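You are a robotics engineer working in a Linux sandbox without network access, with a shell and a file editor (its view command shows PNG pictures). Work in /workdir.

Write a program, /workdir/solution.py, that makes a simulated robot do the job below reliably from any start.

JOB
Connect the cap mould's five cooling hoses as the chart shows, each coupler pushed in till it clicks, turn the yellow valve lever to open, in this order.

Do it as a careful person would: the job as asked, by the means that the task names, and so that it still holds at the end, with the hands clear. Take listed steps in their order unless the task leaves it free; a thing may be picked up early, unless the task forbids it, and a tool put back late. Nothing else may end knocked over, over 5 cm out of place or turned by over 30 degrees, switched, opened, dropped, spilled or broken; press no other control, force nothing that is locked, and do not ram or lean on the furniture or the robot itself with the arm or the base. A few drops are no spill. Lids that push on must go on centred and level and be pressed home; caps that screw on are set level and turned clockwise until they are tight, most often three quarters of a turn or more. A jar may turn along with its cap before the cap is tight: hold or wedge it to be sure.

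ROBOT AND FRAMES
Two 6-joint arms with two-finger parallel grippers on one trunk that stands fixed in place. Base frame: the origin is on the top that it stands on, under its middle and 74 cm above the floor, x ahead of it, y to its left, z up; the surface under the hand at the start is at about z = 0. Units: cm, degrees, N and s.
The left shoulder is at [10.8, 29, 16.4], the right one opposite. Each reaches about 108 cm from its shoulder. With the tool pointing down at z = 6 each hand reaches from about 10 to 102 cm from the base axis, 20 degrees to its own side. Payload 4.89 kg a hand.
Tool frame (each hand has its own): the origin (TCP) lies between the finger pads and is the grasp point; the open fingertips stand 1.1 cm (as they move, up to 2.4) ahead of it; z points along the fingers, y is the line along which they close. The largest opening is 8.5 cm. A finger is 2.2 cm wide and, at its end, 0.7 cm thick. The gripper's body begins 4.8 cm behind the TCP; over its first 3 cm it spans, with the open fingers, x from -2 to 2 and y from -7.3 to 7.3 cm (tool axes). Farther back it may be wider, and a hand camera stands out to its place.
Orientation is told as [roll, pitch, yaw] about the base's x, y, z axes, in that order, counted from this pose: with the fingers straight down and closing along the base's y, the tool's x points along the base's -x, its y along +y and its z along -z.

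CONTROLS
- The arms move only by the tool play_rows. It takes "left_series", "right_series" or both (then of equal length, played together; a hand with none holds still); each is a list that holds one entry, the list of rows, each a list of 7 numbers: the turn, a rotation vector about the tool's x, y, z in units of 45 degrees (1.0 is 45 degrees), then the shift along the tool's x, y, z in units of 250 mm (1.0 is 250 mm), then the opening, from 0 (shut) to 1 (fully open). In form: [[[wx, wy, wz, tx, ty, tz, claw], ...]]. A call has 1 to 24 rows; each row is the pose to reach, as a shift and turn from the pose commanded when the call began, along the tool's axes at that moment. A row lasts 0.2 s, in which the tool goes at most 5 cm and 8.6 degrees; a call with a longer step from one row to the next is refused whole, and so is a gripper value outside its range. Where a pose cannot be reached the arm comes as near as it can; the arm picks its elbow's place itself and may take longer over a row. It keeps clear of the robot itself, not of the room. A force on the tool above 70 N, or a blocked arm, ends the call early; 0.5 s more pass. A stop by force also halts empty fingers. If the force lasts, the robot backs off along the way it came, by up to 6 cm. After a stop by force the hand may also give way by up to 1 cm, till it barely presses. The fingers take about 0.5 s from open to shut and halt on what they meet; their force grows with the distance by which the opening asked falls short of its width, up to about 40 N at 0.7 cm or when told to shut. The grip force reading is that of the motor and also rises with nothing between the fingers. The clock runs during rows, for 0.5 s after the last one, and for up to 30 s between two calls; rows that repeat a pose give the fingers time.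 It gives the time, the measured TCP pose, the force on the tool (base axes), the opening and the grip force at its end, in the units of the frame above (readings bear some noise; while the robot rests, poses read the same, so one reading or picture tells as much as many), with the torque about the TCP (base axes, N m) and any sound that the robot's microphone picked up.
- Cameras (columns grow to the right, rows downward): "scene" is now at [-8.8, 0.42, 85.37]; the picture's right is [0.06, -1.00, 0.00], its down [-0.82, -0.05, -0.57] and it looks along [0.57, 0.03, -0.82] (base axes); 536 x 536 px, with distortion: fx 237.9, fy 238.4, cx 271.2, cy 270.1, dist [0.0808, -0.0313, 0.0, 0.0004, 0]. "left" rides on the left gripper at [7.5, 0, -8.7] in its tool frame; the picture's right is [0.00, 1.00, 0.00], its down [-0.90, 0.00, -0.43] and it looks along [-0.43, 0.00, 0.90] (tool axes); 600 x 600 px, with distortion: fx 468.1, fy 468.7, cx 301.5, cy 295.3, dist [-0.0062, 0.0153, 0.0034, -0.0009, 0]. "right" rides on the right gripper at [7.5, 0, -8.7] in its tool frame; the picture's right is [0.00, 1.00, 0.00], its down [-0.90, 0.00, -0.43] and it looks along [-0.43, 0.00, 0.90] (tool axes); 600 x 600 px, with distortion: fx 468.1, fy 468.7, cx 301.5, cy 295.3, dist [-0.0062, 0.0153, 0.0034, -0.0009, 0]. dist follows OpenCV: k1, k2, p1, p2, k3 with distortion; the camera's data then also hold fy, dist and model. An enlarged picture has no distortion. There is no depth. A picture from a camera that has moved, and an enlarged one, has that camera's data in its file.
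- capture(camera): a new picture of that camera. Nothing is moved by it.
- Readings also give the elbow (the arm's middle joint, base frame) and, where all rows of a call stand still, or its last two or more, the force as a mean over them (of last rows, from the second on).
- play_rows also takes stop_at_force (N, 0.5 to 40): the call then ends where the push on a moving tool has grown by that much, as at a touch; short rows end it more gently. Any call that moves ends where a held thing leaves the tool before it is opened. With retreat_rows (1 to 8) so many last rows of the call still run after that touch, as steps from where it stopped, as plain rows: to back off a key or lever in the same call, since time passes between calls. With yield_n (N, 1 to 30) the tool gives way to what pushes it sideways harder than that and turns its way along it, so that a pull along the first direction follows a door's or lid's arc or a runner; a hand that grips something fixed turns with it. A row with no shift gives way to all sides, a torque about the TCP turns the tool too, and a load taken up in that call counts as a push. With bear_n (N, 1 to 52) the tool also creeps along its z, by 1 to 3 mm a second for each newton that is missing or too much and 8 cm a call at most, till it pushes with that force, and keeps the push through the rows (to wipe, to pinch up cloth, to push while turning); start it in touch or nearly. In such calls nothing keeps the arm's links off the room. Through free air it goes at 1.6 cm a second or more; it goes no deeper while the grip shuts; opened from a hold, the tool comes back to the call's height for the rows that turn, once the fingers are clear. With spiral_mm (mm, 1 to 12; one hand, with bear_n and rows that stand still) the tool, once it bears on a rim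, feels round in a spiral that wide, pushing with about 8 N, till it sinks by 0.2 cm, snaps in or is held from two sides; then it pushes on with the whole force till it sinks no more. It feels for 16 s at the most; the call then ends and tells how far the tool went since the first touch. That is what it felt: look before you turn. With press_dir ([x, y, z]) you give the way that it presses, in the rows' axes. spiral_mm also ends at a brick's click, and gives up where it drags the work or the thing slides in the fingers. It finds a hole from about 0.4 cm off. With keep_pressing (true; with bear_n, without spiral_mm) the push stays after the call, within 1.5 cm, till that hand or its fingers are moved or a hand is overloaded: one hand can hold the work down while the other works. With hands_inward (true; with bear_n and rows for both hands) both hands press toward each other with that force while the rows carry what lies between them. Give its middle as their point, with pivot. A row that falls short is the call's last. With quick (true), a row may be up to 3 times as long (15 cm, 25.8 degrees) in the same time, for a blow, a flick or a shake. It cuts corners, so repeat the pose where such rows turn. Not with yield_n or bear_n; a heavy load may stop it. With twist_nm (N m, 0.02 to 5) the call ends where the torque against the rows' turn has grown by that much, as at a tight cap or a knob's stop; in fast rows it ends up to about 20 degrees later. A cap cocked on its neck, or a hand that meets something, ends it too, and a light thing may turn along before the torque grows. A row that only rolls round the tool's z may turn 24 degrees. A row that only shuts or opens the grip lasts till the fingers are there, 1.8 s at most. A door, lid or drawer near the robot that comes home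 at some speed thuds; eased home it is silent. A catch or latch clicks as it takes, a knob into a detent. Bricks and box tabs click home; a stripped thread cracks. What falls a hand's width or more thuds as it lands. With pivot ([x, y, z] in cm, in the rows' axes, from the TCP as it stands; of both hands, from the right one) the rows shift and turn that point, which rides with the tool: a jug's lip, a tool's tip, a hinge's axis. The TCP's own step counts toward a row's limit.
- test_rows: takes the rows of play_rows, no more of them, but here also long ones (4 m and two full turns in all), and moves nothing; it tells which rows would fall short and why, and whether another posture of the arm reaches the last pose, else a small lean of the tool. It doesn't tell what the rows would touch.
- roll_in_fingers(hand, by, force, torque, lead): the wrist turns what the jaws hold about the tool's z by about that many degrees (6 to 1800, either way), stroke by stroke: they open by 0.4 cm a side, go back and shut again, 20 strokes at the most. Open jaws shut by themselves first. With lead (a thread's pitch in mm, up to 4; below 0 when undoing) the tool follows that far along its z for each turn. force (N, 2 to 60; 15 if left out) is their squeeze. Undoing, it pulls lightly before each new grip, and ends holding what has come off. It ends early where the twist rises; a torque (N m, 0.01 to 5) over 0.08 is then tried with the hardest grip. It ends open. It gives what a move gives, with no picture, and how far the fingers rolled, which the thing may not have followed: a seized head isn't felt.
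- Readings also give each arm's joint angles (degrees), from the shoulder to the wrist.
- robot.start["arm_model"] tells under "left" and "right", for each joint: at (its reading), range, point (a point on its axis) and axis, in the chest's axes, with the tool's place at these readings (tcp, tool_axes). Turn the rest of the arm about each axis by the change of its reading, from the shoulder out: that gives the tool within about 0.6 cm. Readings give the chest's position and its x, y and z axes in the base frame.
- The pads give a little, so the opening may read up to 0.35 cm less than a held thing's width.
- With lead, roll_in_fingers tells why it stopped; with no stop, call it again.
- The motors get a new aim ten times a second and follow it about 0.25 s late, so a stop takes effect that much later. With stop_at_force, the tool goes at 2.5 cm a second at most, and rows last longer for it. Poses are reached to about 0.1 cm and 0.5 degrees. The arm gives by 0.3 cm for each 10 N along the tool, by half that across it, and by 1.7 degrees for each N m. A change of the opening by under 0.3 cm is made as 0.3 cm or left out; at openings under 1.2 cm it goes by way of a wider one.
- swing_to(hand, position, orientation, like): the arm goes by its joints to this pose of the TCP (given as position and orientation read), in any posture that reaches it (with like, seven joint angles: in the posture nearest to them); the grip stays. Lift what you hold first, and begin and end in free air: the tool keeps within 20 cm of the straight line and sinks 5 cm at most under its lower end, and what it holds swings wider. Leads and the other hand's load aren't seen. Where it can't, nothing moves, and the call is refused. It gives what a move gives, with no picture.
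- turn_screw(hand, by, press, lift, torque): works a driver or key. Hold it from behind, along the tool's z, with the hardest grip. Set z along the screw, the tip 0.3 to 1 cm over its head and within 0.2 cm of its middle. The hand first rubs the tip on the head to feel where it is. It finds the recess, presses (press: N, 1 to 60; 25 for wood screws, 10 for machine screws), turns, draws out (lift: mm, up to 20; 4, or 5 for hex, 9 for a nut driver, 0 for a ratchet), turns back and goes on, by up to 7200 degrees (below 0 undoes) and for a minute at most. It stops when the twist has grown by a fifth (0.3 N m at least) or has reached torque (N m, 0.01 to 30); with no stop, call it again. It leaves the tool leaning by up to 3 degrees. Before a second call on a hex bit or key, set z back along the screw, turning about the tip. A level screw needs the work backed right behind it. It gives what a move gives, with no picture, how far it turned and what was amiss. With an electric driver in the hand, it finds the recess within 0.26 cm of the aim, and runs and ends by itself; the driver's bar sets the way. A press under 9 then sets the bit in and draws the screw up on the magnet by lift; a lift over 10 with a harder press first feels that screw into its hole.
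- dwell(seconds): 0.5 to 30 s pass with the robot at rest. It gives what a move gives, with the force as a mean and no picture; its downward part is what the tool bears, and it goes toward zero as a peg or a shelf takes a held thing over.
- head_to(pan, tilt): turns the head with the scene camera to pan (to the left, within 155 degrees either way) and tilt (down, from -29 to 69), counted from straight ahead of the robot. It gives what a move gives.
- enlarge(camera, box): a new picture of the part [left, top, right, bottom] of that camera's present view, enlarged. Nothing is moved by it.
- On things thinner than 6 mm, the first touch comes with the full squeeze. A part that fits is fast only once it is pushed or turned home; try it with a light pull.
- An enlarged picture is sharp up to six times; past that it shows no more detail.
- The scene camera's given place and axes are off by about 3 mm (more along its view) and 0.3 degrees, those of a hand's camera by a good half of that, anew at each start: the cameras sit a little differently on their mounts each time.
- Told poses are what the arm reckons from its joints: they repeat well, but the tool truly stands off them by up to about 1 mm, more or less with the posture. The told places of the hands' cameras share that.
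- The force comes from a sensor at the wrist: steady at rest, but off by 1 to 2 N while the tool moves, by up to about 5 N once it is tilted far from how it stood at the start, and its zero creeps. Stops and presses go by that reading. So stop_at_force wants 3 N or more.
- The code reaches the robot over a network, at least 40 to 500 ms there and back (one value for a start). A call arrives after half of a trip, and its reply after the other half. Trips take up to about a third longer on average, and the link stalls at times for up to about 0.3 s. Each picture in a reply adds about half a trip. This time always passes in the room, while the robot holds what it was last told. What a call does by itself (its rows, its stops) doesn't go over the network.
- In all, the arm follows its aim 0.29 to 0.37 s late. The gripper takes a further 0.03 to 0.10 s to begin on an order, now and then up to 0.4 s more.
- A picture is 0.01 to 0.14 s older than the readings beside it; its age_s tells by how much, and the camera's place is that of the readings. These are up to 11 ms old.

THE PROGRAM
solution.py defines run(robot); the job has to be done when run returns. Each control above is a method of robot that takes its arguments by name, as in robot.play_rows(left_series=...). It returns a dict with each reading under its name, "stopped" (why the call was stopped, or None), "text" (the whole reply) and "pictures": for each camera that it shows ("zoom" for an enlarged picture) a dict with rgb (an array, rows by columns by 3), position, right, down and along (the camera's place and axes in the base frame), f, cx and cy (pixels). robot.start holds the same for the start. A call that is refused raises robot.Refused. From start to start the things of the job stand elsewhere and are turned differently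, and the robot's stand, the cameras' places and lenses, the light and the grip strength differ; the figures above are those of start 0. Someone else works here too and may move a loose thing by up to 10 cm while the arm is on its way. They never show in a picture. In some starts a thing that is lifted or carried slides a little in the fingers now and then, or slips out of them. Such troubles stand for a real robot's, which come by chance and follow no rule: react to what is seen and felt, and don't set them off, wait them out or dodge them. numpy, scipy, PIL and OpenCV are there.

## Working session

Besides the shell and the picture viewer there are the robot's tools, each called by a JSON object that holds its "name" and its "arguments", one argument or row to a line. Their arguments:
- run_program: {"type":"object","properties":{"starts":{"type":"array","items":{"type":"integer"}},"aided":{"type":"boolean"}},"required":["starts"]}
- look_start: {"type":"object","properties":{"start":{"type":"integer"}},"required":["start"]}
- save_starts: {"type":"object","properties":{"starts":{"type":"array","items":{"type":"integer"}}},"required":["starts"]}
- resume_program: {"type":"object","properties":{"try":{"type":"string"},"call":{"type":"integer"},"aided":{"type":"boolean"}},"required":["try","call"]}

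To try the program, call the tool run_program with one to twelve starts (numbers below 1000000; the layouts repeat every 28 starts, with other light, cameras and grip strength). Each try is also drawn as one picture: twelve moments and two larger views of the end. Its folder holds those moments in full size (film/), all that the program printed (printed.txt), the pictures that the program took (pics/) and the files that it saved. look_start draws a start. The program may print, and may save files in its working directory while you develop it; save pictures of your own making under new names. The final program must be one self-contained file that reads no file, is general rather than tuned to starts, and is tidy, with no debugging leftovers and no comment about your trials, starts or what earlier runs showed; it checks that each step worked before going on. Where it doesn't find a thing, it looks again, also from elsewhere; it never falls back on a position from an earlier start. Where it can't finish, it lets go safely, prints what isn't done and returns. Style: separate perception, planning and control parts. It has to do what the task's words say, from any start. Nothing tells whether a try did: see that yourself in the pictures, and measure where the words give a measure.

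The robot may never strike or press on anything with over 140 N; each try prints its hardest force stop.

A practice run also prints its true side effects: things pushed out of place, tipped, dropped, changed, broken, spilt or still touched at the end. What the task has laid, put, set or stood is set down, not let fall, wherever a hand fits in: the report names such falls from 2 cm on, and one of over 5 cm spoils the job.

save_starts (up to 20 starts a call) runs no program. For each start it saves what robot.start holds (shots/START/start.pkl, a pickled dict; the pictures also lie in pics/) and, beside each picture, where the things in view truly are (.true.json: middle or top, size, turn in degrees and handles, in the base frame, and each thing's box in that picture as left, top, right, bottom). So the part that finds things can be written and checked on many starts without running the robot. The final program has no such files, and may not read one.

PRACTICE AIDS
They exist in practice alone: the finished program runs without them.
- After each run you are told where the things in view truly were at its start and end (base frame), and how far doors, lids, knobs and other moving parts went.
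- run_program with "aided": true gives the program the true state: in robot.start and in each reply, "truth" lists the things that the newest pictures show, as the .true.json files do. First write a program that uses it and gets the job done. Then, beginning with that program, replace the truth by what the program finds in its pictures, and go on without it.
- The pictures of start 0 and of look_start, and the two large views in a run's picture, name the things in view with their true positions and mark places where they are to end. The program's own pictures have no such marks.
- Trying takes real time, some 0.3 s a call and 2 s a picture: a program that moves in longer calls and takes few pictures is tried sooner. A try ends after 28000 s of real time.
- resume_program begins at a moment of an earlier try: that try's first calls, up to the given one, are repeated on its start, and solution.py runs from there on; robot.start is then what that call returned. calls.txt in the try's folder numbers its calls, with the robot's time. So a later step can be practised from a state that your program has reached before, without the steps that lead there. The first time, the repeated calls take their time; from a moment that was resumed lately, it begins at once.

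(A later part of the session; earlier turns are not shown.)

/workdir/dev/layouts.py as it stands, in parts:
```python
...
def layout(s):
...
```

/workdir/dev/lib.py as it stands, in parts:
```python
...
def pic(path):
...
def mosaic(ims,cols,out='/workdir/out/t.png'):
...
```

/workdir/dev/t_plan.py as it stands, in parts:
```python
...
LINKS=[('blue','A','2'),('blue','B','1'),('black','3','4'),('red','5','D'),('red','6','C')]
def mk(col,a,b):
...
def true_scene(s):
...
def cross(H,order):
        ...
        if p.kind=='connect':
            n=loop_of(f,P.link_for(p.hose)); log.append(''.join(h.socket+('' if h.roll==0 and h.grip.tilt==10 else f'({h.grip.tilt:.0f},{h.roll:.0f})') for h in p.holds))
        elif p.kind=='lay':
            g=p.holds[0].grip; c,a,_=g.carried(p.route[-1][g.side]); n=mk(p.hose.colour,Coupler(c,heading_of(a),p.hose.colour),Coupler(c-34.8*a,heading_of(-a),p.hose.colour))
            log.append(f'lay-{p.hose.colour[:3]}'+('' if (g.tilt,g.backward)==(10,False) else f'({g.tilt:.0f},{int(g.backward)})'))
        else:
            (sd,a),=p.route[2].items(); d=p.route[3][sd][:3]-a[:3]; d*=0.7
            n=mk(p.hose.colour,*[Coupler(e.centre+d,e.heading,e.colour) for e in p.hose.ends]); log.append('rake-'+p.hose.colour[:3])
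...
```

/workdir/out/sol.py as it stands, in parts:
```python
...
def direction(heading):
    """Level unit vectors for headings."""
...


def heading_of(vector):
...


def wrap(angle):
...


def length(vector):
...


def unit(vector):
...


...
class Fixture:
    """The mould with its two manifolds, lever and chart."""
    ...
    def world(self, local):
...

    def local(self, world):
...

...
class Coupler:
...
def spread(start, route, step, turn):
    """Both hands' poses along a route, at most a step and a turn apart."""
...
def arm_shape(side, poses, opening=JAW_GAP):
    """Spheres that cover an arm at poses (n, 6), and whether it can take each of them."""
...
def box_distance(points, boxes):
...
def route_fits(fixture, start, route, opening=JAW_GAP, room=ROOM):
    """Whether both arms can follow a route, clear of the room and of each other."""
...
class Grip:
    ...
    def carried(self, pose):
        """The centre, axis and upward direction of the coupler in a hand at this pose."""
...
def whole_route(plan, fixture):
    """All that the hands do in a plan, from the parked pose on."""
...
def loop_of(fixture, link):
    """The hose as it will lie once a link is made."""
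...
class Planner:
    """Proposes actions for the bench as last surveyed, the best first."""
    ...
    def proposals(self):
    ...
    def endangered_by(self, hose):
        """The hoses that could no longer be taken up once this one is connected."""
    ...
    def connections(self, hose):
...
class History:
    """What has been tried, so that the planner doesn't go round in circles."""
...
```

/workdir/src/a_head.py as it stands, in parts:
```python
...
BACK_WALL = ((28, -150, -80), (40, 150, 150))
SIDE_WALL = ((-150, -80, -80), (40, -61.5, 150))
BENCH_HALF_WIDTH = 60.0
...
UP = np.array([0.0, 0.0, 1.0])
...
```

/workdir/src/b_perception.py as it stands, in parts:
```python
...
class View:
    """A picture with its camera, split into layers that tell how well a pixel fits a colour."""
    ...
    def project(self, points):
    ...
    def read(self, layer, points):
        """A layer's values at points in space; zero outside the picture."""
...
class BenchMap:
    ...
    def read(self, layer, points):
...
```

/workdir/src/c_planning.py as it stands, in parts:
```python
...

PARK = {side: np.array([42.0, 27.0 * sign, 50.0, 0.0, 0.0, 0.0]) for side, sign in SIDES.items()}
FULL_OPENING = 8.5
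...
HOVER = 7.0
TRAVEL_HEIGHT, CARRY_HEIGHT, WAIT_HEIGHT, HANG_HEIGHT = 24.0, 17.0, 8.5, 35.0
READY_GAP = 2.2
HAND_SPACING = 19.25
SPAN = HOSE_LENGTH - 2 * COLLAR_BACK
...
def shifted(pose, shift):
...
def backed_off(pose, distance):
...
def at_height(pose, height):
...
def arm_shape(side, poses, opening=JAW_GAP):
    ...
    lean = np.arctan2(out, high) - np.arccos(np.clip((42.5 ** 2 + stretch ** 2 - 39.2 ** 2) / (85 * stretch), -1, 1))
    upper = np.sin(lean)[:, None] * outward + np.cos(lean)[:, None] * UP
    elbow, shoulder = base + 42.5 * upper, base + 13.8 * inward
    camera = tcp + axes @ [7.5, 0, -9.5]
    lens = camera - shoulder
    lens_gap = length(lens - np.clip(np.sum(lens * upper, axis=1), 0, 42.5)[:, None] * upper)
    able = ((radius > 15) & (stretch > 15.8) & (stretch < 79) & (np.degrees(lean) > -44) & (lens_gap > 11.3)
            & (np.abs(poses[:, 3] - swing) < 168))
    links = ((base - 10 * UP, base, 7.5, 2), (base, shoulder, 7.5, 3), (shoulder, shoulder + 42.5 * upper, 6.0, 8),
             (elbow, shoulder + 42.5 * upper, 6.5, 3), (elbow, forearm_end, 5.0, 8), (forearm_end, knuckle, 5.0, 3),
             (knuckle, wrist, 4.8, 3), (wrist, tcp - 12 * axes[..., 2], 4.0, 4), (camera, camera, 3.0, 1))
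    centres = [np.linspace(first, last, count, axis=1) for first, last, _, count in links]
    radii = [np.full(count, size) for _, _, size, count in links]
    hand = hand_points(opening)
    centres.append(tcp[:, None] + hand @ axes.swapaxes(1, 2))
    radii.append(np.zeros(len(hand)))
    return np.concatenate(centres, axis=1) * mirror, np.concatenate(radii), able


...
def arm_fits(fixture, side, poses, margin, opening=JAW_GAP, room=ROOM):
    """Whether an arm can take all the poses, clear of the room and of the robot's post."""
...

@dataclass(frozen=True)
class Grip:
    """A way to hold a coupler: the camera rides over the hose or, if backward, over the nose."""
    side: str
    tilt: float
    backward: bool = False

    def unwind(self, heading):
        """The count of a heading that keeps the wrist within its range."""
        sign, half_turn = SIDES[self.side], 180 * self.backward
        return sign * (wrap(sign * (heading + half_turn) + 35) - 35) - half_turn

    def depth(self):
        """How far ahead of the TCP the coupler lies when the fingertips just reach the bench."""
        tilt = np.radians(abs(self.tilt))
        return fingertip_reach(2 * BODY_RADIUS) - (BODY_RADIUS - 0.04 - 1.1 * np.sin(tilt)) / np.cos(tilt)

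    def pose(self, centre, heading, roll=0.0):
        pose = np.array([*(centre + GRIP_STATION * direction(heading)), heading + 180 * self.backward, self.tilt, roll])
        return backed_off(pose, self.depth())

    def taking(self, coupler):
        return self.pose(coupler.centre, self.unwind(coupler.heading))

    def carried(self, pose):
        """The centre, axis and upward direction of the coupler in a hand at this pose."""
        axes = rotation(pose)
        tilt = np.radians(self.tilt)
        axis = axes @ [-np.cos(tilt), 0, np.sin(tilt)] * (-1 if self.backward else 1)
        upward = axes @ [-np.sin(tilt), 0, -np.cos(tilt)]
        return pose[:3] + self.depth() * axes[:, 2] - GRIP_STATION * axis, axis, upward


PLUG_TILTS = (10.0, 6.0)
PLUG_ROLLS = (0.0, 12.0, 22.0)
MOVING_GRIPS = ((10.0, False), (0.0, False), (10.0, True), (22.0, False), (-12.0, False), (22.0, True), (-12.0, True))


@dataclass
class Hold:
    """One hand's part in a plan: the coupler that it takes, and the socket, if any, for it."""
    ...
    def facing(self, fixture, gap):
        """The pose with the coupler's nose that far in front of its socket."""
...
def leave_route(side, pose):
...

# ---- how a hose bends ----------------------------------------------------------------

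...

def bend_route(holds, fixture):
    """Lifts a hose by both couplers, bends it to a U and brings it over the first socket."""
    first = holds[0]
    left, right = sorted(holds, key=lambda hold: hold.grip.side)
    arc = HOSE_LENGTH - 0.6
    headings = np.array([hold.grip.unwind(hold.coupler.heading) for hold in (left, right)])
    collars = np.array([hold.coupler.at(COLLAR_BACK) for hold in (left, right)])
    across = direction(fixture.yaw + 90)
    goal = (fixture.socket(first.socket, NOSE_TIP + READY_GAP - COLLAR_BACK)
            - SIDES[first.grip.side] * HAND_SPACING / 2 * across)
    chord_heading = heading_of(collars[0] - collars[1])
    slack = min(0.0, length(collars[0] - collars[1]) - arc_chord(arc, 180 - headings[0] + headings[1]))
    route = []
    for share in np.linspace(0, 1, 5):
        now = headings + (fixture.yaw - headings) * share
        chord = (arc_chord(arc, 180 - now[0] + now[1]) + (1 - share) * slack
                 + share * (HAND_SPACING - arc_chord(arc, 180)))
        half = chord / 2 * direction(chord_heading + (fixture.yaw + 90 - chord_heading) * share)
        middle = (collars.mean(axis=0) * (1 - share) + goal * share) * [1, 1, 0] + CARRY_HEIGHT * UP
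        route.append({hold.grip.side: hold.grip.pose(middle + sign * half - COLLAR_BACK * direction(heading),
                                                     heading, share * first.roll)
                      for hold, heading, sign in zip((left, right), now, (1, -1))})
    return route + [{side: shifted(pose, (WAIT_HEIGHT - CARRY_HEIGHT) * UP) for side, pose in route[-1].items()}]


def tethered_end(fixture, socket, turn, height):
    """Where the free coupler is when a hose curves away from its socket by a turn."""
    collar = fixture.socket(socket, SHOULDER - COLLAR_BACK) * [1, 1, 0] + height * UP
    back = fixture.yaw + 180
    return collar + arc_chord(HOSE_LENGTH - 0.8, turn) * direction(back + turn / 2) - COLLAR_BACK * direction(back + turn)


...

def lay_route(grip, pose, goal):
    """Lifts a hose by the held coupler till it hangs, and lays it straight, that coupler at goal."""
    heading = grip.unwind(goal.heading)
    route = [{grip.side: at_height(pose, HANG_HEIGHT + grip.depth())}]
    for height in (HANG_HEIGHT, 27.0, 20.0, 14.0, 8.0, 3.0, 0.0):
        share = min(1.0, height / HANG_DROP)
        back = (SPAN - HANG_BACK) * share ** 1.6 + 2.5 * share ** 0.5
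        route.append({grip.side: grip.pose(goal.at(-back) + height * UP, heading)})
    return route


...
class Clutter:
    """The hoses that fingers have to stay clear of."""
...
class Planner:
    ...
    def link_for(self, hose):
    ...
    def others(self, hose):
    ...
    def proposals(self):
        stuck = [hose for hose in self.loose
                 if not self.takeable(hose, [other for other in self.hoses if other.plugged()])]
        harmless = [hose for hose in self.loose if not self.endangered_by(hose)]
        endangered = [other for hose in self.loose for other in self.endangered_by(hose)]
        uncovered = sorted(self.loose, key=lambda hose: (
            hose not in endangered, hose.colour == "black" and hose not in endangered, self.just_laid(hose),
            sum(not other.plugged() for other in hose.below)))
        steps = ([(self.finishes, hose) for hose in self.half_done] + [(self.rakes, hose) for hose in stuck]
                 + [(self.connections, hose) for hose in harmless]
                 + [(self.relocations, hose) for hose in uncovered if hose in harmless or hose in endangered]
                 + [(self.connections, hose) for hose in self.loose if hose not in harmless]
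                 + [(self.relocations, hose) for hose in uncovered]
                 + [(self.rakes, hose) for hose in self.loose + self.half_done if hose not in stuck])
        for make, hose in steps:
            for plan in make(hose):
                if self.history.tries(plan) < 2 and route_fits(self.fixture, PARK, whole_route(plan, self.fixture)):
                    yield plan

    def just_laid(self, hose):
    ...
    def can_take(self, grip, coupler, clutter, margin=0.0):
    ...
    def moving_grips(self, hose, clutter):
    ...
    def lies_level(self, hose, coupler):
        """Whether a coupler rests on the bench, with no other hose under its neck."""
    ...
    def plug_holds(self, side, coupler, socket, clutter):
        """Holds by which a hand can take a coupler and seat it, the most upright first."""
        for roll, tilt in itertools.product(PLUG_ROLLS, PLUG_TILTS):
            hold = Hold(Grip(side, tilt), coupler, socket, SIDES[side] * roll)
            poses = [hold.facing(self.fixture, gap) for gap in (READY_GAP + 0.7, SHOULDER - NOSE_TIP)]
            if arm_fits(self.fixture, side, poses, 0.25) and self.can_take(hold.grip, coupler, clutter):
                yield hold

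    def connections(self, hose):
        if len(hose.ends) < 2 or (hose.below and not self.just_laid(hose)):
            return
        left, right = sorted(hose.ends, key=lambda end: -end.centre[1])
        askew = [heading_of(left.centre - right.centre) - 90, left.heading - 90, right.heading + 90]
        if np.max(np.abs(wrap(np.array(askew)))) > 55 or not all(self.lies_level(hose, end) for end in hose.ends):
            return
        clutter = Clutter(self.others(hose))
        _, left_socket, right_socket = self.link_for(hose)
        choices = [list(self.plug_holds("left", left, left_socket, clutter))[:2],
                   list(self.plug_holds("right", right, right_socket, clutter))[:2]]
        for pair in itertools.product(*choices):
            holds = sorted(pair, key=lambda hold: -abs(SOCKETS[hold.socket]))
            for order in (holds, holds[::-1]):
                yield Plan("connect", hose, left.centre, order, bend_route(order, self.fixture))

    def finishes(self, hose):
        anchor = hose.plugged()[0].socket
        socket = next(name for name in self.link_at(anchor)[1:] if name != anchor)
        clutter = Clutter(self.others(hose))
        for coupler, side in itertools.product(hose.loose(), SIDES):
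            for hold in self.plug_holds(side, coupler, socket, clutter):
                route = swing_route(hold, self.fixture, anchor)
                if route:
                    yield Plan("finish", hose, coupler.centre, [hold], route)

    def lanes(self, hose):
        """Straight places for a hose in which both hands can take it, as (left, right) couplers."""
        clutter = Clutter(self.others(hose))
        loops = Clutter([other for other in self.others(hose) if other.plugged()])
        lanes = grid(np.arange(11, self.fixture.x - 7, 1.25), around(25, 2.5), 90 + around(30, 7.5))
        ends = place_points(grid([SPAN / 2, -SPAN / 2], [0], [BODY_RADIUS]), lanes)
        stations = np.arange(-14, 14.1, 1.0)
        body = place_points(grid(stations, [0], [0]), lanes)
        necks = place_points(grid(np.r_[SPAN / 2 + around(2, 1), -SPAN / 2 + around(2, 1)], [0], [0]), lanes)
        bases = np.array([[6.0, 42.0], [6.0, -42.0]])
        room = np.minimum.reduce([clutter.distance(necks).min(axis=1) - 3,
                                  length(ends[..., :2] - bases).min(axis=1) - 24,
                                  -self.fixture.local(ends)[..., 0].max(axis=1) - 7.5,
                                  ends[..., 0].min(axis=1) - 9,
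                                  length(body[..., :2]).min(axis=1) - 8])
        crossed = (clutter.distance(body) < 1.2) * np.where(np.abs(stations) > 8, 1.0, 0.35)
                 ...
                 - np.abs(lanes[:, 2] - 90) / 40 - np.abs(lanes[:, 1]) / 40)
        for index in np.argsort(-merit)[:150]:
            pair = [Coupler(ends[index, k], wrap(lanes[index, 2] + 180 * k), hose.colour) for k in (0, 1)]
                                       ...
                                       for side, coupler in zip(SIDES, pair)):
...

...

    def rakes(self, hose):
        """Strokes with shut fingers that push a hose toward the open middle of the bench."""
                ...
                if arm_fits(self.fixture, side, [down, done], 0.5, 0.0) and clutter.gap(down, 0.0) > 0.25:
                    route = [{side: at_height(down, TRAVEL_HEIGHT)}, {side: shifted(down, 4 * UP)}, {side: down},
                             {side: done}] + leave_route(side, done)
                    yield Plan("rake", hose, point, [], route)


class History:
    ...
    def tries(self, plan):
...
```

```bash
cd /workdir; cat > dev/why.py <<'E'
from t_plan import *
NAMES=['MOULD','PINS','SUP','RET','LEVER','PIPE','BRK','CHART','BACK','SIDE']
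PARTS=sum([[n]*c for n,c in (('base',2),('sh',3),('up',8),('elb',3),('fore',8),('w1',3),('w2',3),('w3',4),('cam',1))],[])+['hand']*400
def why(f,route,start=PARK,opening=JAW_GAP):
    out=[]; now=dict(start)
    for i,w in enumerate(route):
        poses=spread(now,[w],4.,15.); now={**now,**w}; sh={}
        for s in SIDES:
            tr=np.array([p[s] for p in poses]); c,r,a=arm_shape(s,tr,opening); sh[s]=c
            if not a.all(): out.append(f'{i}:{s} unable {np.round(tr[~a][0])}')
            for n,b in list(zip(NAMES,ROOM)):
                g=box_distance(f.local(c),[b])-r
                if g.min()<0.25: out.append(f'{i}:{s} {PARTS[g.min(0).argmin()]}-{n} {g.min():.1f}')
            g=box_distance(c,POST)-r
            if g.min()<0.25: out.append(f'{i}:{s} {PARTS[g.min(0).argmin()]}-POST {g.min():.1f}')
        rr=np.maximum(r,1); g=(length(sh['left'][:,:,None]-sh['right'][:,None])-rr[:,None]-rr).min(0)
        if g.min()<1: a,b=np.unravel_index(g.argmin(),g.shape); out.append(f'{i}: L{PARTS[a]}-R{PARTS[b]} {g.min():.1f}')
    return out
if __name__=='__main__':
  for fx,c in ((36,5.5),(36,-4.5),(41,0.5),(46,5.5),(46,-9.5)):
    f=Fixture(fx,c,0.)
    for link in LINKS:
      for x0 in (18,):
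        h=mk(link[0],Coupler(np.array([x0,17.4,.9]),90.,link[0]),Coupler(np.array([x0,-17.4,.9]),-90.,link[0]))
        P=Planner(f,[link],[h],History()); L=list(P.connections(h))
        ok=[p for p in L if route_fits(f,PARK,whole_route(p,f))]
        print(fx,c,link,len(L),len(ok),[(h.socket,h.grip.tilt,h.roll) for h in ok[0].holds] if ok else '', why(f,whole_route(L[0],f))[:4] if L else '')
E
python3 dev/why.py
```

```text
36 5.5 ('blue', 'A', '2') 0 0  
36 5.5 ('blue', 'B', '1') 0 0  
36 5.5 ('black', '3', '4') 0 0  
36 5.5 ('red', '5', 'D') 0 0  
36 5.5 ('red', '6', 'C') 0 0  
36 -4.5 ('blue', 'A', '2') 8 8 [('A', 10.0, 0.0), ('2', 10.0, -0.0)] []
36 -4.5 ('blue', 'B', '1') 8 8 [('B', 10.0, 0.0), ('1', 10.0, -0.0)] []
36 -4.5 ('black', '3', '4') 8 8 [('3', 10.0, 0.0), ('4', 10.0, -0.0)] []
36 -4.5 ('red', '5', 'D') 8 4 [('D', 6.0, -12.0), ('5', 10.0, 0.0)] []
36 -4.5 ('red', '6', 'C') 8 4 [('C', 6.0, -0.0), ('6', 10.0, 0.0)] []
41 0.5 ('blue', 'A', '2') 8 0  ['0:right elb-SIDE -0.3', '3:right elb-SIDE 0.2']
41 0.5 ('blue', 'B', '1') 8 0  ['0:right elb-SIDE -0.3', '3:right elb-SIDE 0.2']
41 0.5 ('black', '3', '4') 8 0  ['0:right elb-SIDE -0.3', '3:right elb-SIDE 0.2']
41 0.5 ('red', '5', 'D') 8 0  ['0:right elb-SIDE -0.3', '3:right elb-SIDE 0.2', '4:right elb-SIDE 0.2']
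41 0.5 ('red', '6', 'C') 8 0  ['0:right elb-SIDE -0.3', '3:right elb-SIDE 0.2']
46 5.5 ('blue', 'A', '2') 0 0  
46 5.5 ('blue', 'B', '1') 0 0  
46 5.5 ('black', '3', '4') 0 0  
46 5.5 ('red', '5', 'D') 0 0  
46 5.5 ('red', '6', 'C') 0 0  
46 -9.5 ('blue', 'A', '2') 8 8 [('A', 10.0, 0.0), ('2', 10.0, -0.0)] []
46 -9.5 ('blue', 'B', '1') 8 8 [('B', 10.0, 0.0), ('1', 10.0, -0.0)] []
46 -9.5 ('black', '3', '4') 8 8 [('3', 10.0, 0.0), ('4', 10.0, -0.0)] []
46 -9.5 ('red', '5', 'D') 8 4 [('5', 10.0, 0.0), ('D', 10.0, -0.0)] ['19: Lw2-Rhand 0.6']
46 -9.5 ('red', '6', 'C') 8 4 [('6', 10.0, 0.0), ('C', 10.0, -0.0)] ['19: Lw2-Rhand -2.7', '20: Lw2-Rhand -1.3']
```

```bash
cd /workdir; cat > dev/wall.py <<'E'
from lib import *
ims=[]
for s in (21,14,18):
    D=f'/workdir/runs/011_start{s}/pics/'; p=pic(sorted(glob.glob(D+'*scene.png'))[-1]); v=View(p); th,lev=layout(s); fx,c=lev[0]-3,lev[1]-26
    k=3; im=cv2.resize(p['rgb'][:,:,::-1],None,fx=k,fy=k,interpolation=cv2.INTER_CUBIC)
    im=np.clip((im.astype(float)-40)*1.6,0,255).astype(np.uint8)
    def dots(a,b,col,n=12):
        for q in v.project(np.linspace(a,b,n)): cv2.circle(im,tuple(int(x) for x in (q+0.5)*k),2,col,-1)
    dots([-5.5,c-60,0],[fx+28,c-60,0],(0,0,255))
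    for dy,col in ((62,(0,255,0)),(66,(255,0,0))):
        dots([fx+29,c-dy,0],[fx+29,c-dy,60],col); dots([-60,c-dy,-74],[0,c-dy,-74],col)
    ims.append(im[300:1600,1000:1600])
mosaic(ims,3)
E
python3 dev/wall.py
```

```text
(no output)
```

View /workdir/out/t.png

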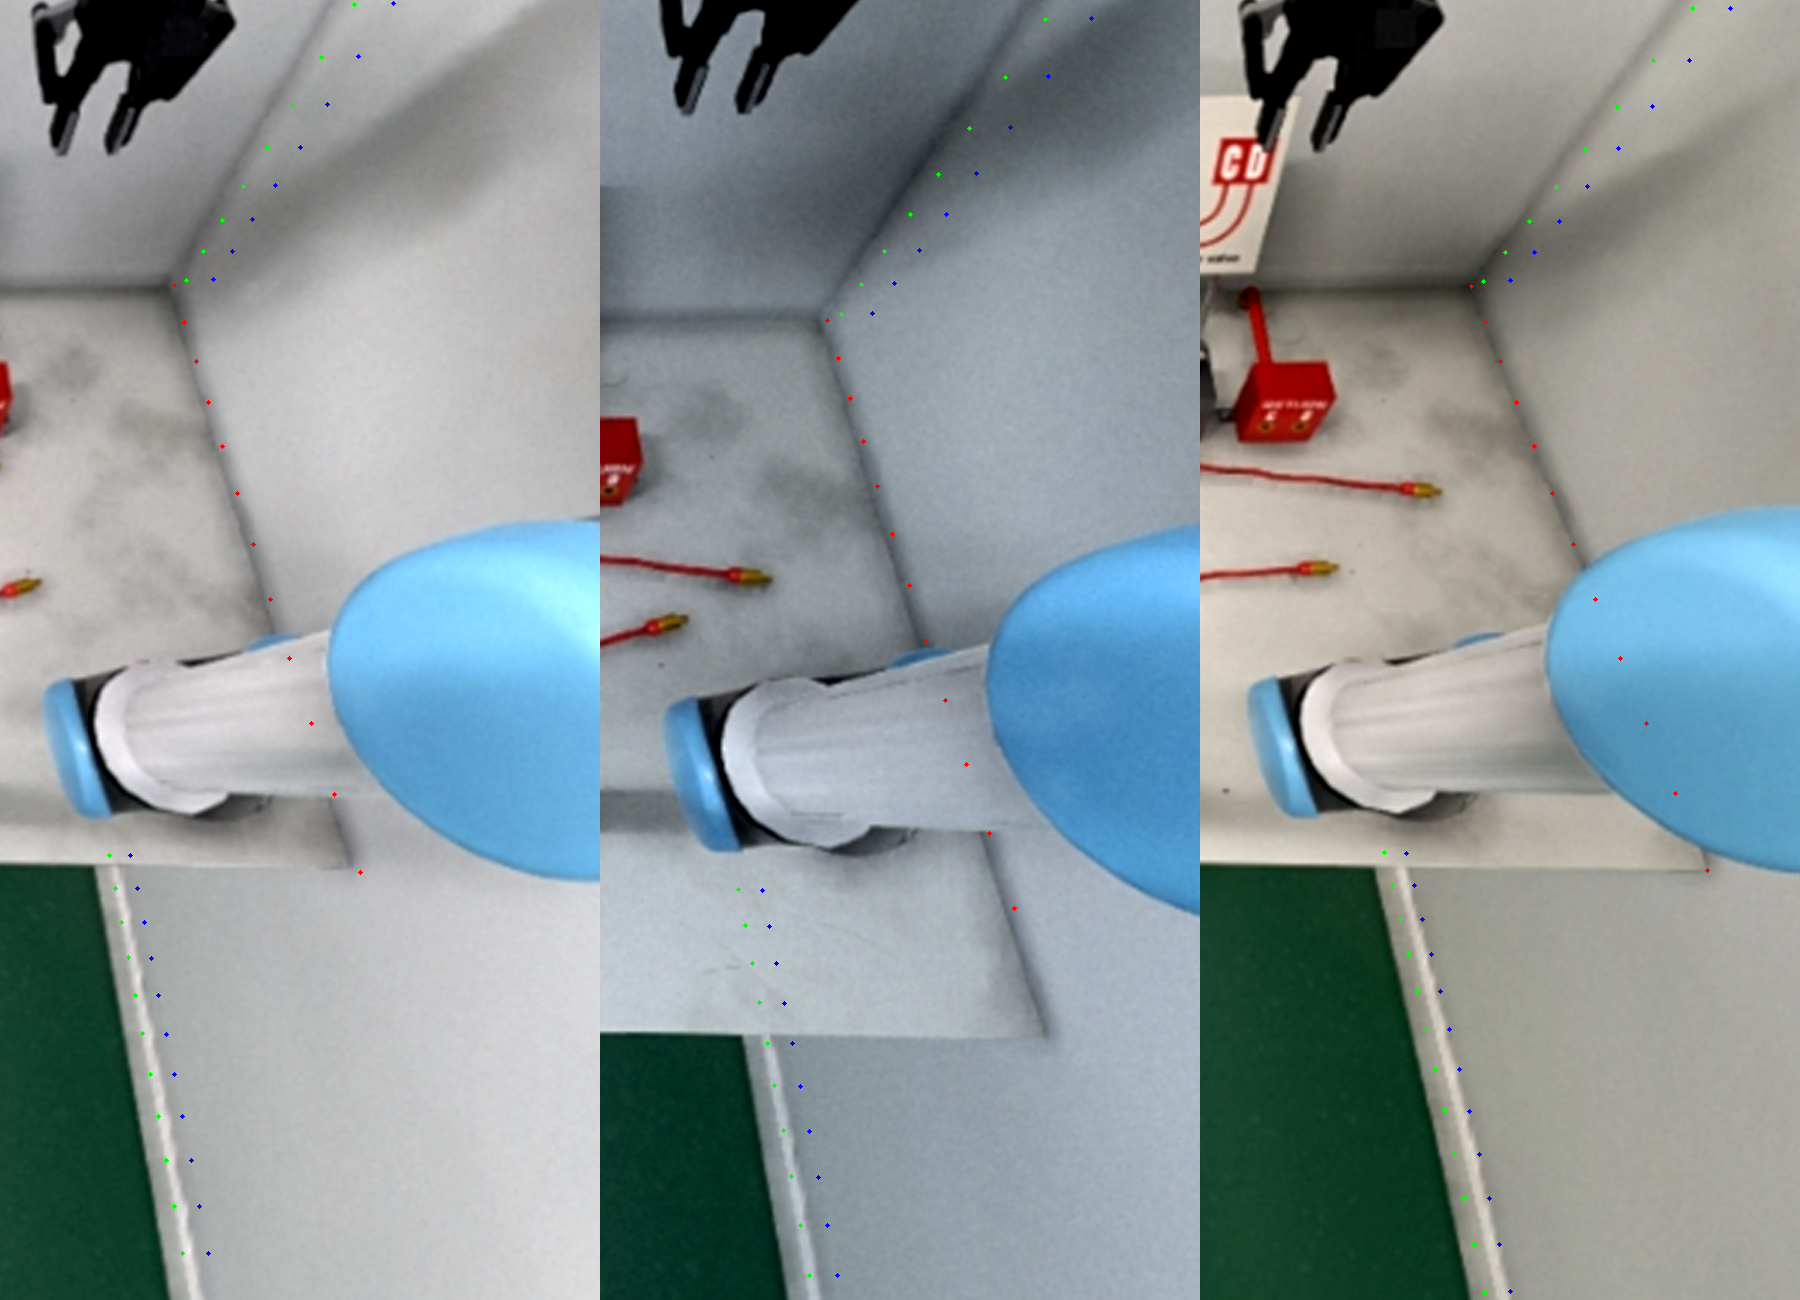

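```bash
cd /workdir; python3 - <<'E'
p='src/a_head.py'; s=open(p).read()
s=s.replace("(40, -61.5, 150)","(40, -60.5, 150)")
open(p,'w').write(s)
p='src/c_planning.py'; s=open(p).read()
s=s.replace('''    links = ((base - 10 * UP, base, 7.5, 2), (base, shoulder, 7.5, 3), (shoulder, shoulder + 42.5 * upper, 6.0, 8),
             (elbow, shoulder + 42.5 * upper, 6.5, 3), (elbow, forearm_end, 5.0, 8), (forearm_end, knuckle, 5.0, 3),
             (knuckle, wrist, 4.8, 3),''','''    links = ((base - 10 * UP, base, 7.0, 2), (base, shoulder, 7.0, 3), (shoulder, shoulder + 42.5 * upper, 5.6, 8),
             (elbow + 2 * inward, elbow + 14.5 * inward, 5.9, 3), (elbow + 0.7 * inward, forearm_end, 4.3, 8),
             (forearm_end, knuckle, 4.6, 3), (knuckle, wrist, 4.6, 3),''')
s=s.replace("[42.0, 27.0 * sign, 50.0,","[45.0, 35.0 * sign, 50.0,")
open(p,'w').write(s)
E
cat > dev/map.py <<'E'
from t_plan import *
f=Fixture(46,5.5,0.)
print('cols y from 30 to -32 step 2; digit= max hover/carry height class (0 grasp only,1: +4, 2:+7, 3:+16, 4:+34)')
rows={}
for side,hd,tilt in (('right',-90,6),('right',-90,10),('right',-90,16),('left',90,10)):
    for x in range(34,7,-2):
        r=''
        for y in range(30,-33,-2):
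            g=Grip(side,tilt); p=g.taking(Coupler(np.array([x,y,.9]),float(hd),'x')); k=-1
            for h in (0,4,7,16,34):
                if not arm_fits(f,side,[backed_off(p,h) if h<10 else shifted(p,h*UP)],0.5): break
                k+=1
            r+='.' if k<0 else str(k)
        rows.setdefault(x,[]).append(r)
for x,r in rows.items(): print('%2d'%x,' | '.join(r))
E
python3 dev/map.py
```

```text
cols y from 30 to -32 step 2; digit= max hover/carry height class (0 grasp only,1: +4, 2:+7, 3:+16, 4:+34)
34 33344444444444444444444444444444 | 33334444444444444444444444444444 | 23333344444444444444444444444444 | 44444444444444444444444444433333
32 33344444444444444444444444444444 | 33334444444444444444444444444444 | 33333444444444444444444444444444 | 44444444444444444444444444433333
30 33444444444444444444444444444444 | 33344444444444444444444444444444 | 33333444444444444444444444444444 | 44444444444444444444444444443333
28 33444444444444444444444444444444 | 03344444444444444444444444444444 | 0.033444444444444444444444444444 | 4444444444444444444444444444330.
26 .34444444444444444444433334444.. | ..34444444444444444444433334444. | ....4444444444444444444443333444 | 44444444444444444444444444443...
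24 ..444444444444444444433222224... | ...444444444444444444432222224.. | ....444444444444444444433222224. | .444444444444444444444444444....
22 ..44444444444444444432222212.... | ...44444444444444444432222211... | ....444444444444444444332222222. | ..44444444444444444444444444....
20 ..44444444444444444332221100.... | ...44444444444444444322221100... | ....44444444444444444332222110.. | ..44444444444444444444444444....
18 ..4444444444444444332221100..... | ...4444444444444444332221100.... | ....44444444444444444322221000.. | ...4444444444444444444444444....
16 ..444444444444444432221100...... | ...444444444444444432222100..... | ....444444444444444432222100.... | ...4444444444444444444444444....
14 ..444444444444.....222100....... | ...44444444444.....3222100...... | ....44444444444.....3222210..... | ....44444444.....44444444444....
12 ..444444444444.....221100....... | ..444444444444.....222210....... | ....4444444444......3222100..... | ....44444444.....444444444444...
10 .444444444444..........0........ | ..444444444444.........00....... | ...44444444444..........10...... | ....4444.........444444444444...
 8 .04444444..............0........ | ..04444444..............0....... | ....14444444............00...... | ....444..............44444440...
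```

```bash
cd /workdir; python3 - <<'E'
p='src/c_planning.py'; s=open(p).read()
a=s.index('@dataclass\nclass Plan:'); b=s.index('# ---- how a hose bends')
s=s[:a]+'''@dataclass
class Plan:
    """An action: the hands come in by the approach, take their holds, if any, and follow the route."""
    kind: str
    hose: Hose
    spot: np.ndarray
    holds: list
    route: list
    approach: list = None
    rehearsal: list = None


def end_of(start, route):
    return {side: pose for waypoint in [start] + route for side, pose in waypoint.items()}


def detours(side, pose):
    """A pose, and poses farther from the arm's base, where the elbow doesn't swing back as much."""
    outward = unit((pose[:3] - [6, 42 * SIDES[side], 0]) * [1, 1, 0])
    shifts = [distance * way for distance in (8, 16, 24) for way in (direction(0.0), outward)]
    return [pose] + [shifted(pose, shift) for shift in shifts]


def transit(fixture, start, side, goal):
    """A route for one empty hand between the parked pose and a pose over the bench, or None."""
    low = min(goal, start[side], key=lambda pose: pose[2])
    for via, height in itertools.product(detours(side, low), (TRAVEL_HEIGHT, 14.0)):
        route = [{side: at_height(via, max(height, low[2]))}, {side: goal}]
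        if route_fits(fixture, start, route):
            return route
    return None


def ready_route(hold, fixture):
    ready = hold.facing(fixture, READY_GAP)
    return [{hold.grip.side: shifted(ready, (WAIT_HEIGHT - SOCKET_HEIGHT) * UP)}, {hold.grip.side: ready}]


def work_out(plan, fixture):
    """Adds the approach to a plan, and all that the hands will do in it; False if it doesn't fit."""
    taking = {hold.grip.side: hold.grip.taking(hold.coupler) for hold in plan.holds}
    first = {side: backed_off(pose, HOVER) for side, pose in taking.items()} or plan.route[0]
    work = ([taking] if taking else []) + plan.route
    if not route_fits(fixture, {**PARK, **first}, work):
        return False
    plan.approach = []
    for side in sorted(first, reverse=True):
        way = transit(fixture, end_of(PARK, plan.approach), side, first[side])
        if way is None:
            return False
        plan.approach += way
    route = plan.approach + work
    for side, hold in [(hold.grip.side, hold) for hold in plan.holds] or [(*first, None)]:
        steps = ready_route(hold, fixture) + [{side: hold.facing(fixture, SEATED_GAP)}] if hold and hold.socket else []
        steps.append({side: backed_off(end_of(PARK, route + steps)[side], HOVER)})
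        if not route_fits(fixture, end_of(PARK, route), steps):
            return False
        way = transit(fixture, end_of(PARK, route + steps), side, PARK[side])
        if way is None:
            return False
        route += steps + way
    plan.rehearsal = route
    return True


'''+s[b:]
s=s.replace("READY_GAP = 2.2\n","READY_GAP, SEATED_GAP = 2.2, SHOULDER - NOSE_TIP\n")
s=s.replace("(READY_GAP + 0.7, SHOULDER - NOSE_TIP)","(READY_GAP + 0.7, SEATED_GAP)")
s=s.replace('''def bend_route(holds, fixture):
    """Lifts a hose by both couplers, bends it to a U and brings it over the first socket."""''','''def bend_route(holds, fixture, heights):
    """Lifts a hose by both couplers, bends it to a U and brings it over the first socket."""''')
s=s.replace("    for share in np.linspace(0, 1, 5):\n        now = headings","    for share, height in zip(np.linspace(0, 1, len(heights)), heights):\n        now = headings")
s=s.replace("* [1, 1, 0] + CARRY_HEIGHT * UP","* [1, 1, 0] + height * UP")
s=s.replace("    return route + [{side: shifted(pose, (WAIT_HEIGHT - CARRY_HEIGHT) * UP) for side, pose in route[-1].items()}]",
"    return route + [{side: shifted(pose, (WAIT_HEIGHT - heights[-1]) * UP) for side, pose in route[-1].items()}]")
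s=s.replace('''def lay_route(grip, pose, goal):
    """Lifts a hose by the held coupler till it hangs, and lays it straight, that coupler at goal."""
    heading = grip.unwind(goal.heading)
    route = [{grip.side: at_height(pose, HANG_HEIGHT + grip.depth())}]
''','''def hang_route(fixture, start, side):
    """Lifts a hose by the held coupler till it hangs free, as straight up as the arm can; or None."""
    for via in detours(side, start[side]):
        route = [{side: shifted(start[side], 5 * UP)}, {side: at_height(via, HANG_HEIGHT + 2)}]
        if route_fits(fixture, start, route):
            return route
    return None


def lay_route(grip, goal):
    """Lays a hanging hose down straight, with the held coupler at goal."""
    heading, route = grip.unwind(goal.heading), []
''')
s=s.replace("if self.history.tries(plan) < 2 and route_fits(self.fixture, PARK, whole_route(plan, self.fixture)):","if self.history.tries(plan) < 2 and work_out(plan, self.fixture):")
a=s.index("    def connections(self, hose):"); b=s.index("    def finishes(self, hose):")
s=s[:a]+'''    def connections(self, hose):
        if len(hose.ends) < 2 or (hose.below and not self.just_laid(hose)):
            return
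        left, right = sorted(hose.ends, key=lambda end: -end.centre[1])
        askew = [heading_of(left.centre - right.centre) - 90, left.heading - 90, right.heading + 90]
        if np.max(np.abs(wrap(np.array(askew)))) <= 55 and all(self.lies_level(hose, end) for end in hose.ends):
            yield from self.two_handed(hose, left, right, Clutter(self.others(hose)))

    def two_handed(self, hose, left, right, clutter):
        _, left_socket, right_socket = self.link_for(hose)
        choices = [list(itertools.islice(self.plug_holds(side, coupler, socket, clutter), 2))
                   for side, coupler, socket in (("left", left, left_socket), ("right", right, right_socket))]
        in_front = max(self.fixture.local(end.centre)[0] for end in (left, right)) < -4
        profiles = [[WAIT_HEIGHT] * 5] * bool(in_front) + [[CARRY_HEIGHT] * 5]
        for pair, heights in itertools.product(itertools.product(*choices), profiles):
            holds = sorted(pair, key=lambda hold: -abs(SOCKETS[hold.socket]))
            for order in (holds, holds[::-1]):
                yield Plan("connect", hose, left.centre, order, bend_route(order, self.fixture, heights))

'''+s[b:]
a=s.index("        for index in np.argsort(-merit)[:150]:"); b=s.index("    def rakes(self, hose):")
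s=s[:a]+'''        for index in np.argsort(-np.where(room > 0, merit, -np.inf))[:min(200, np.sum(room > 0))]:
            pair = [Coupler(ends[index, k], wrap(lanes[index, 2] + 180 * k), hose.colour) for k in (0, 1)]
            if (all(self.can_take(Grip(side, PLUG_TILTS[0]), replace(end, centre=end.at(1.0)), clutter, 0.3)
                    for side, end in zip(SIDES, pair))
                    and any(work_out(plan, self.fixture)
                            for plan in itertools.islice(self.two_handed(hose, *pair, clutter), 4))):
                yield pair

    def lay_routes(self, grip, start, lane):
        """Ways to lay a held hose into a lane, the least turn of the hand first."""
        lift = hang_route(self.fixture, start, grip.side)
        for goal in sorted(lane, key=lambda end: abs(grip.taking(end)[3] - start[grip.side][3])):
            if lift and arm_fits(self.fixture, grip.side, [grip.taking(goal)], 0.6):
                yield lift + lay_route(grip, goal)

    def relocations(self, hose):
        holds = list(itertools.islice(self.moving_grips(hose, Clutter(self.others(hose))), 4))
        for lane in itertools.islice(self.lanes(hose), 8 if holds else 0):
            for hold in holds:
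                start = {**PARK, hold.grip.side: hold.grip.taking(hold.coupler)}
                for route in self.lay_routes(hold.grip, start, lane):
                    yield Plan("lay", hose, hold.coupler.centre, [hold], route)

'''+s[b:]
s=s.replace('''                    route = [{side: at_height(down, TRAVEL_HEIGHT)}, {side: shifted(down, 4 * UP)}, {side: down},
                             {side: done}] + leave_route(side, done)
                    yield Plan("rake", hose, point, [], route)''','''                    yield Plan("rake", hose, point, [], [{side: shifted(down, HOVER * UP)}, {side: down}, {side: done}])''')
open(p,'w').write(s)
E
sed -i 's/(sd,a),=p.route\[2\].items(); d=p.route\[3\]/(sd,a),=p.route[1].items(); d=p.route[2]/' dev/t_plan.py; python3 dev/t_plan.py
```

```text
0 46.0 0.5 C6 B1 lay-blu(0,0) A2 lay-red D5 lay-bla 34 DONE 2s
1 41.0 0.5 C6 lay-blu B1 34 lay-red D5 lay-blu lay-blu lay-blu lay-blu lay-blu rake-blu rake-blu rake-blu rake-blu rake-blu 7s
2 41.0 -4.5 C6 lay-blu B1 lay-red(22,0) D5 lay-blu A2 lay-bla 34 DONE 2s
3 36.0 -4.5 lay-red(0,0) C(6,-0)6 lay-red D(6,-12)5 lay-blu(22,0) B1 lay-blu A2 lay-bla lay-bla lay-bla lay-bla lay-bla rake-bla rake-bla rake-bla 7s
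4 41.0 -4.5 lay-red C6 lay-red D5 lay-blu(10,1) B1 lay-blu lay-blu lay-blu lay-blu lay-blu lay-bla 34 rake-blu lay-blu A2 9s
5 41.0 -4.5 lay-red C6 34 lay-blu(-12,1) B1 lay-red D5 lay-blu(-12,0) lay-blu lay-blu lay-blu lay-blu rake-blu lay-blu rake-blu lay-blu 6s
6 36.0 0.5 rake-red 34 lay-red C6 lay-blu(22,0) B1 lay-blu lay-blu lay-blu lay-blu lay-blu rake-red rake-red rake-red rake-red rake-red 11s
7 41.0 0.5 34 lay-red(0,0) C6 lay-blu(22,1) B1 lay-blu A2 lay-red D5 DONE 3s
8 46.0 -9.5 C6 lay-blu B1 lay-blu A2 lay-red D5 34 DONE 1s
9 41.0 0.5 lay-blu B1 34 lay-red C6 lay-blu(-12,1) A2 lay-red lay-red lay-red lay-red lay-red rake-red rake-red rake-red rake-red 6s
10 41.0 0.5 lay-blu B1 lay-red C6 lay-blu A2 lay-red D5 lay-bla(0,0) 34 DONE 2s
11 41.0 -9.5 C6 lay-blu(10,1) B1 lay-red D5 lay-blu(0,0) A2 34 DONE 1s
12 41.0 0.5 B1 34 lay-red C6 lay-red D5 lay-blu(-12,0) A2 DONE 4s
13 46.0 -4.5 34 lay-blu B1 lay-red C6 lay-blu lay-red(-12,0) D5 lay-blu lay-blu lay-blu lay-blu rake-blu A2 DONE 4s
14 36.0 5.5 lay-blu B(6,0)1 lay-blu A(6,12)2 lay-bla(22,0) 34 rake-red lay-red lay-red lay-red lay-red lay-red rake-red rake-red rake-red rake-red 13s
15 41.0 -4.5 B1 lay-blu(10,1) A2 lay-red C6 34 lay-red D5 DONE 1s
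16 41.0 -4.5 B1 lay-blu(-12,0) A2 lay-red C6 lay-red D5 lay-bla 34 DONE 2s
17 46.0 5.5 B1 C6 lay-blu A2 lay-red(22,0) D5 lay-bla 34 DONE 1s
18 46.0 -9.5 B1 lay-blu(0,0) A2 lay-red C6 lay-red D5 lay-bla 34 DONE 2s
19 41.0 -4.5 lay-red C6 lay-red D5 lay-bla 34 lay-blu lay-blu B1 lay-blu lay-blu lay-blu lay-blu rake-blu lay-blu rake-blu 6s
20 41.0 -4.5 34 lay-blu B1 lay-red(0,0) C6 lay-red lay-blu A2 lay-red lay-red lay-red lay-red rake-red lay-red rake-red lay-red 5s
21 46.0 5.5 rake-red B(6,0)1 C6 3(6,0)4 lay-blu A2 lay-red D5 DONE 1s
22 36.0 -4.5 rake-red 34 lay-blu B1 lay-blu A2 lay-red C(6,-0)6 STUCK 5s
23 41.0 5.5 C6 34 lay-blu B1 lay-red D5 lay-blu(10,1) A2 DONE 2s
24 46.0 -9.5 B1 34 lay-blu(10,1) A2 lay-red(22,0) C6 lay-red(10,1) D5 DONE 2s
25 46.0 -4.5 B1 34 lay-blu A2 lay-red C6 lay-red(10,1) D5 DONE 1s
26 46.0 -9.5 rake-red B1 34 lay-blu(-12,1) A2 lay-red(22,0) C6 D5 DONE 2s
27 41.0 5.5 34 lay-blu B1 lay-red C6 lay-blu A2 lay-red D5 DONE 2s
```

```bash
cd /workdir; cat > dev/sim.py <<'E'
from why import *
def draw(f,H,title=''):
    k=4.2; im=np.full((int(58*k),int(106*k),3),235,np.uint8); P=lambda p:(int((53-p[1])*k),int((54-p[0])*k))
    for b,col in ((MOULD,(90,90,90)),(SUPPLY,(200,80,0)),(RETURN,(0,0,200))): cv2.rectangle(im,P(f.world(np.array(b[0]))),P(f.world(np.array(b[1]))),col,-1)
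    for y in(42,-42): cv2.circle(im,P((6,y)),int(7.5*k),(160,160,160),-1)
    cv2.circle(im,P((0,0)),int(5.5*k),(60,60,60),-1); cv2.line(im,P((54,f.y-60.5)),P((-4,f.y-60.5)),(0,0,0),2)
    for h in H:
        col={'blue':(255,60,0),'red':(0,0,255),'black':(0,0,0)}[h.colour]
        cv2.polylines(im,[np.array([P(p) for p in h.line])],False,col,2)
        for e in h.ends: cv2.line(im,P(e.at(-1.5)),P(e.at(1.5)),(0,170,220),6)
    cv2.putText(im,title,(3,14),0,0.5,(0,120,0),2); cv2.rectangle(im,(0,0),(im.shape[1]-1,im.shape[0]-1),(0,0,0)); return im
def simulate(s,noise=0.,n=16,rng=None,verbose=False):
    f,H=true_scene(s); order={id(h):i for i,h in enumerate(H)}; keep=list(H); hist=History(); log=[]; ims=[]
    for k in range(n):
        cross(H,order); P=Planner(f,LINKS,H,hist)
        if not P.open_links: log.append('DONE'); break
        p=next(P.proposals(),None)
        ims.append(draw(f,H,f'{s}.{k} '+(p.kind+' '+p.hose.colour if p else 'none')))
        if p is None: log.append('STUCK'); break
        if verbose and p.kind!='connect':
            for h in P.loose:
                if P.just_laid(h):
                    L=list(P.connections(h)); print(k,'laid',[np.round(e.centre[:2]) for e in h.ends],[P.lies_level(h,e) for e in h.ends],len(L),[work_out(q,f) for q in L],P.endangered_by(h))
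        hist.plans.append(p); H.remove(p.hose)
        if p.kind=='connect':
            n=loop_of(f,P.link_for(p.hose)); log.append(''.join(h.socket+('' if h.roll==0 and h.grip.tilt==10 else f'({h.grip.tilt:.0f},{h.roll:.0f})') for h in p.holds))
        elif p.kind=='lay':
            g=p.holds[0].grip; c,a,_=g.carried(p.route[-1][g.side]); b=direction(heading_of(a)+(rng.normal()*noise if noise else 0))
            n=mk(p.hose.colour,Coupler(c,heading_of(a),p.hose.colour),Coupler(c-34.8*b,heading_of(-b),p.hose.colour))
            log.append(f'lay-{p.hose.colour[:3]}'+('' if (g.tilt,g.backward)==(10,False) else f'({g.tilt:.0f},{int(g.backward)})'))
        else:
            (sd,a),=p.route[1].items(); d=p.route[2][sd][:3]-a[:3]; d*=0.7
            n=mk(p.hose.colour,*[Coupler(e.centre+d,e.heading,e.colour) for e in p.hose.ends]); log.append('rake-'+p.hose.colour[:3])
        H.append(n); keep.append(n); order[id(n)]=10+k
    return log,ims
if __name__=='__main__':
    A=[]
    if len(sys.argv)>1 and sys.argv[1]!='noise':
        for s in map(int,sys.argv[1:]):
            log,ims=simulate(s,n=9,verbose=True); print(s,*log); A+=(ims+[ims[-1]*0]*9)[:8]
        mosaic(A,4)
    else:
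        for s in range(28):
            t=time.time(); log,_=simulate(s,noise=2.*(len(sys.argv)>1),rng=np.random.default_rng(s)); print(s,*log,'%.0fs'%(time.time()-t))
E
python3 dev/sim.py 1 5 22
```

```text
7 laid [array([18., 17.]), array([ 18., -17.])] [np.True_, np.True_] 16 [True, True, True, True, True, True, True, True, True, True, True, True, True, True, True, True] []
8 laid [array([18., 17.]), array([ 18., -17.])] [np.True_, np.True_] 16 [True, True, True, True, True, True, True, True, True, True, True, True, True, True, True, True] []
1 C6 lay-blu B1 34 lay-red D5 lay-blu lay-blu lay-blu
8 laid [array([ 20., -17.]), array([20., 17.])] [np.True_, np.True_] 16 [True, True, True, True, True, True, True, True, True, True, True, True, True, True, True, True] []
5 lay-red C6 34 lay-blu(-12,1) B1 lay-red D5 lay-blu(-12,0) lay-blu
22 rake-red 34 lay-blu B1 lay-blu A2 lay-red C(6,-0)6 STUCK
```

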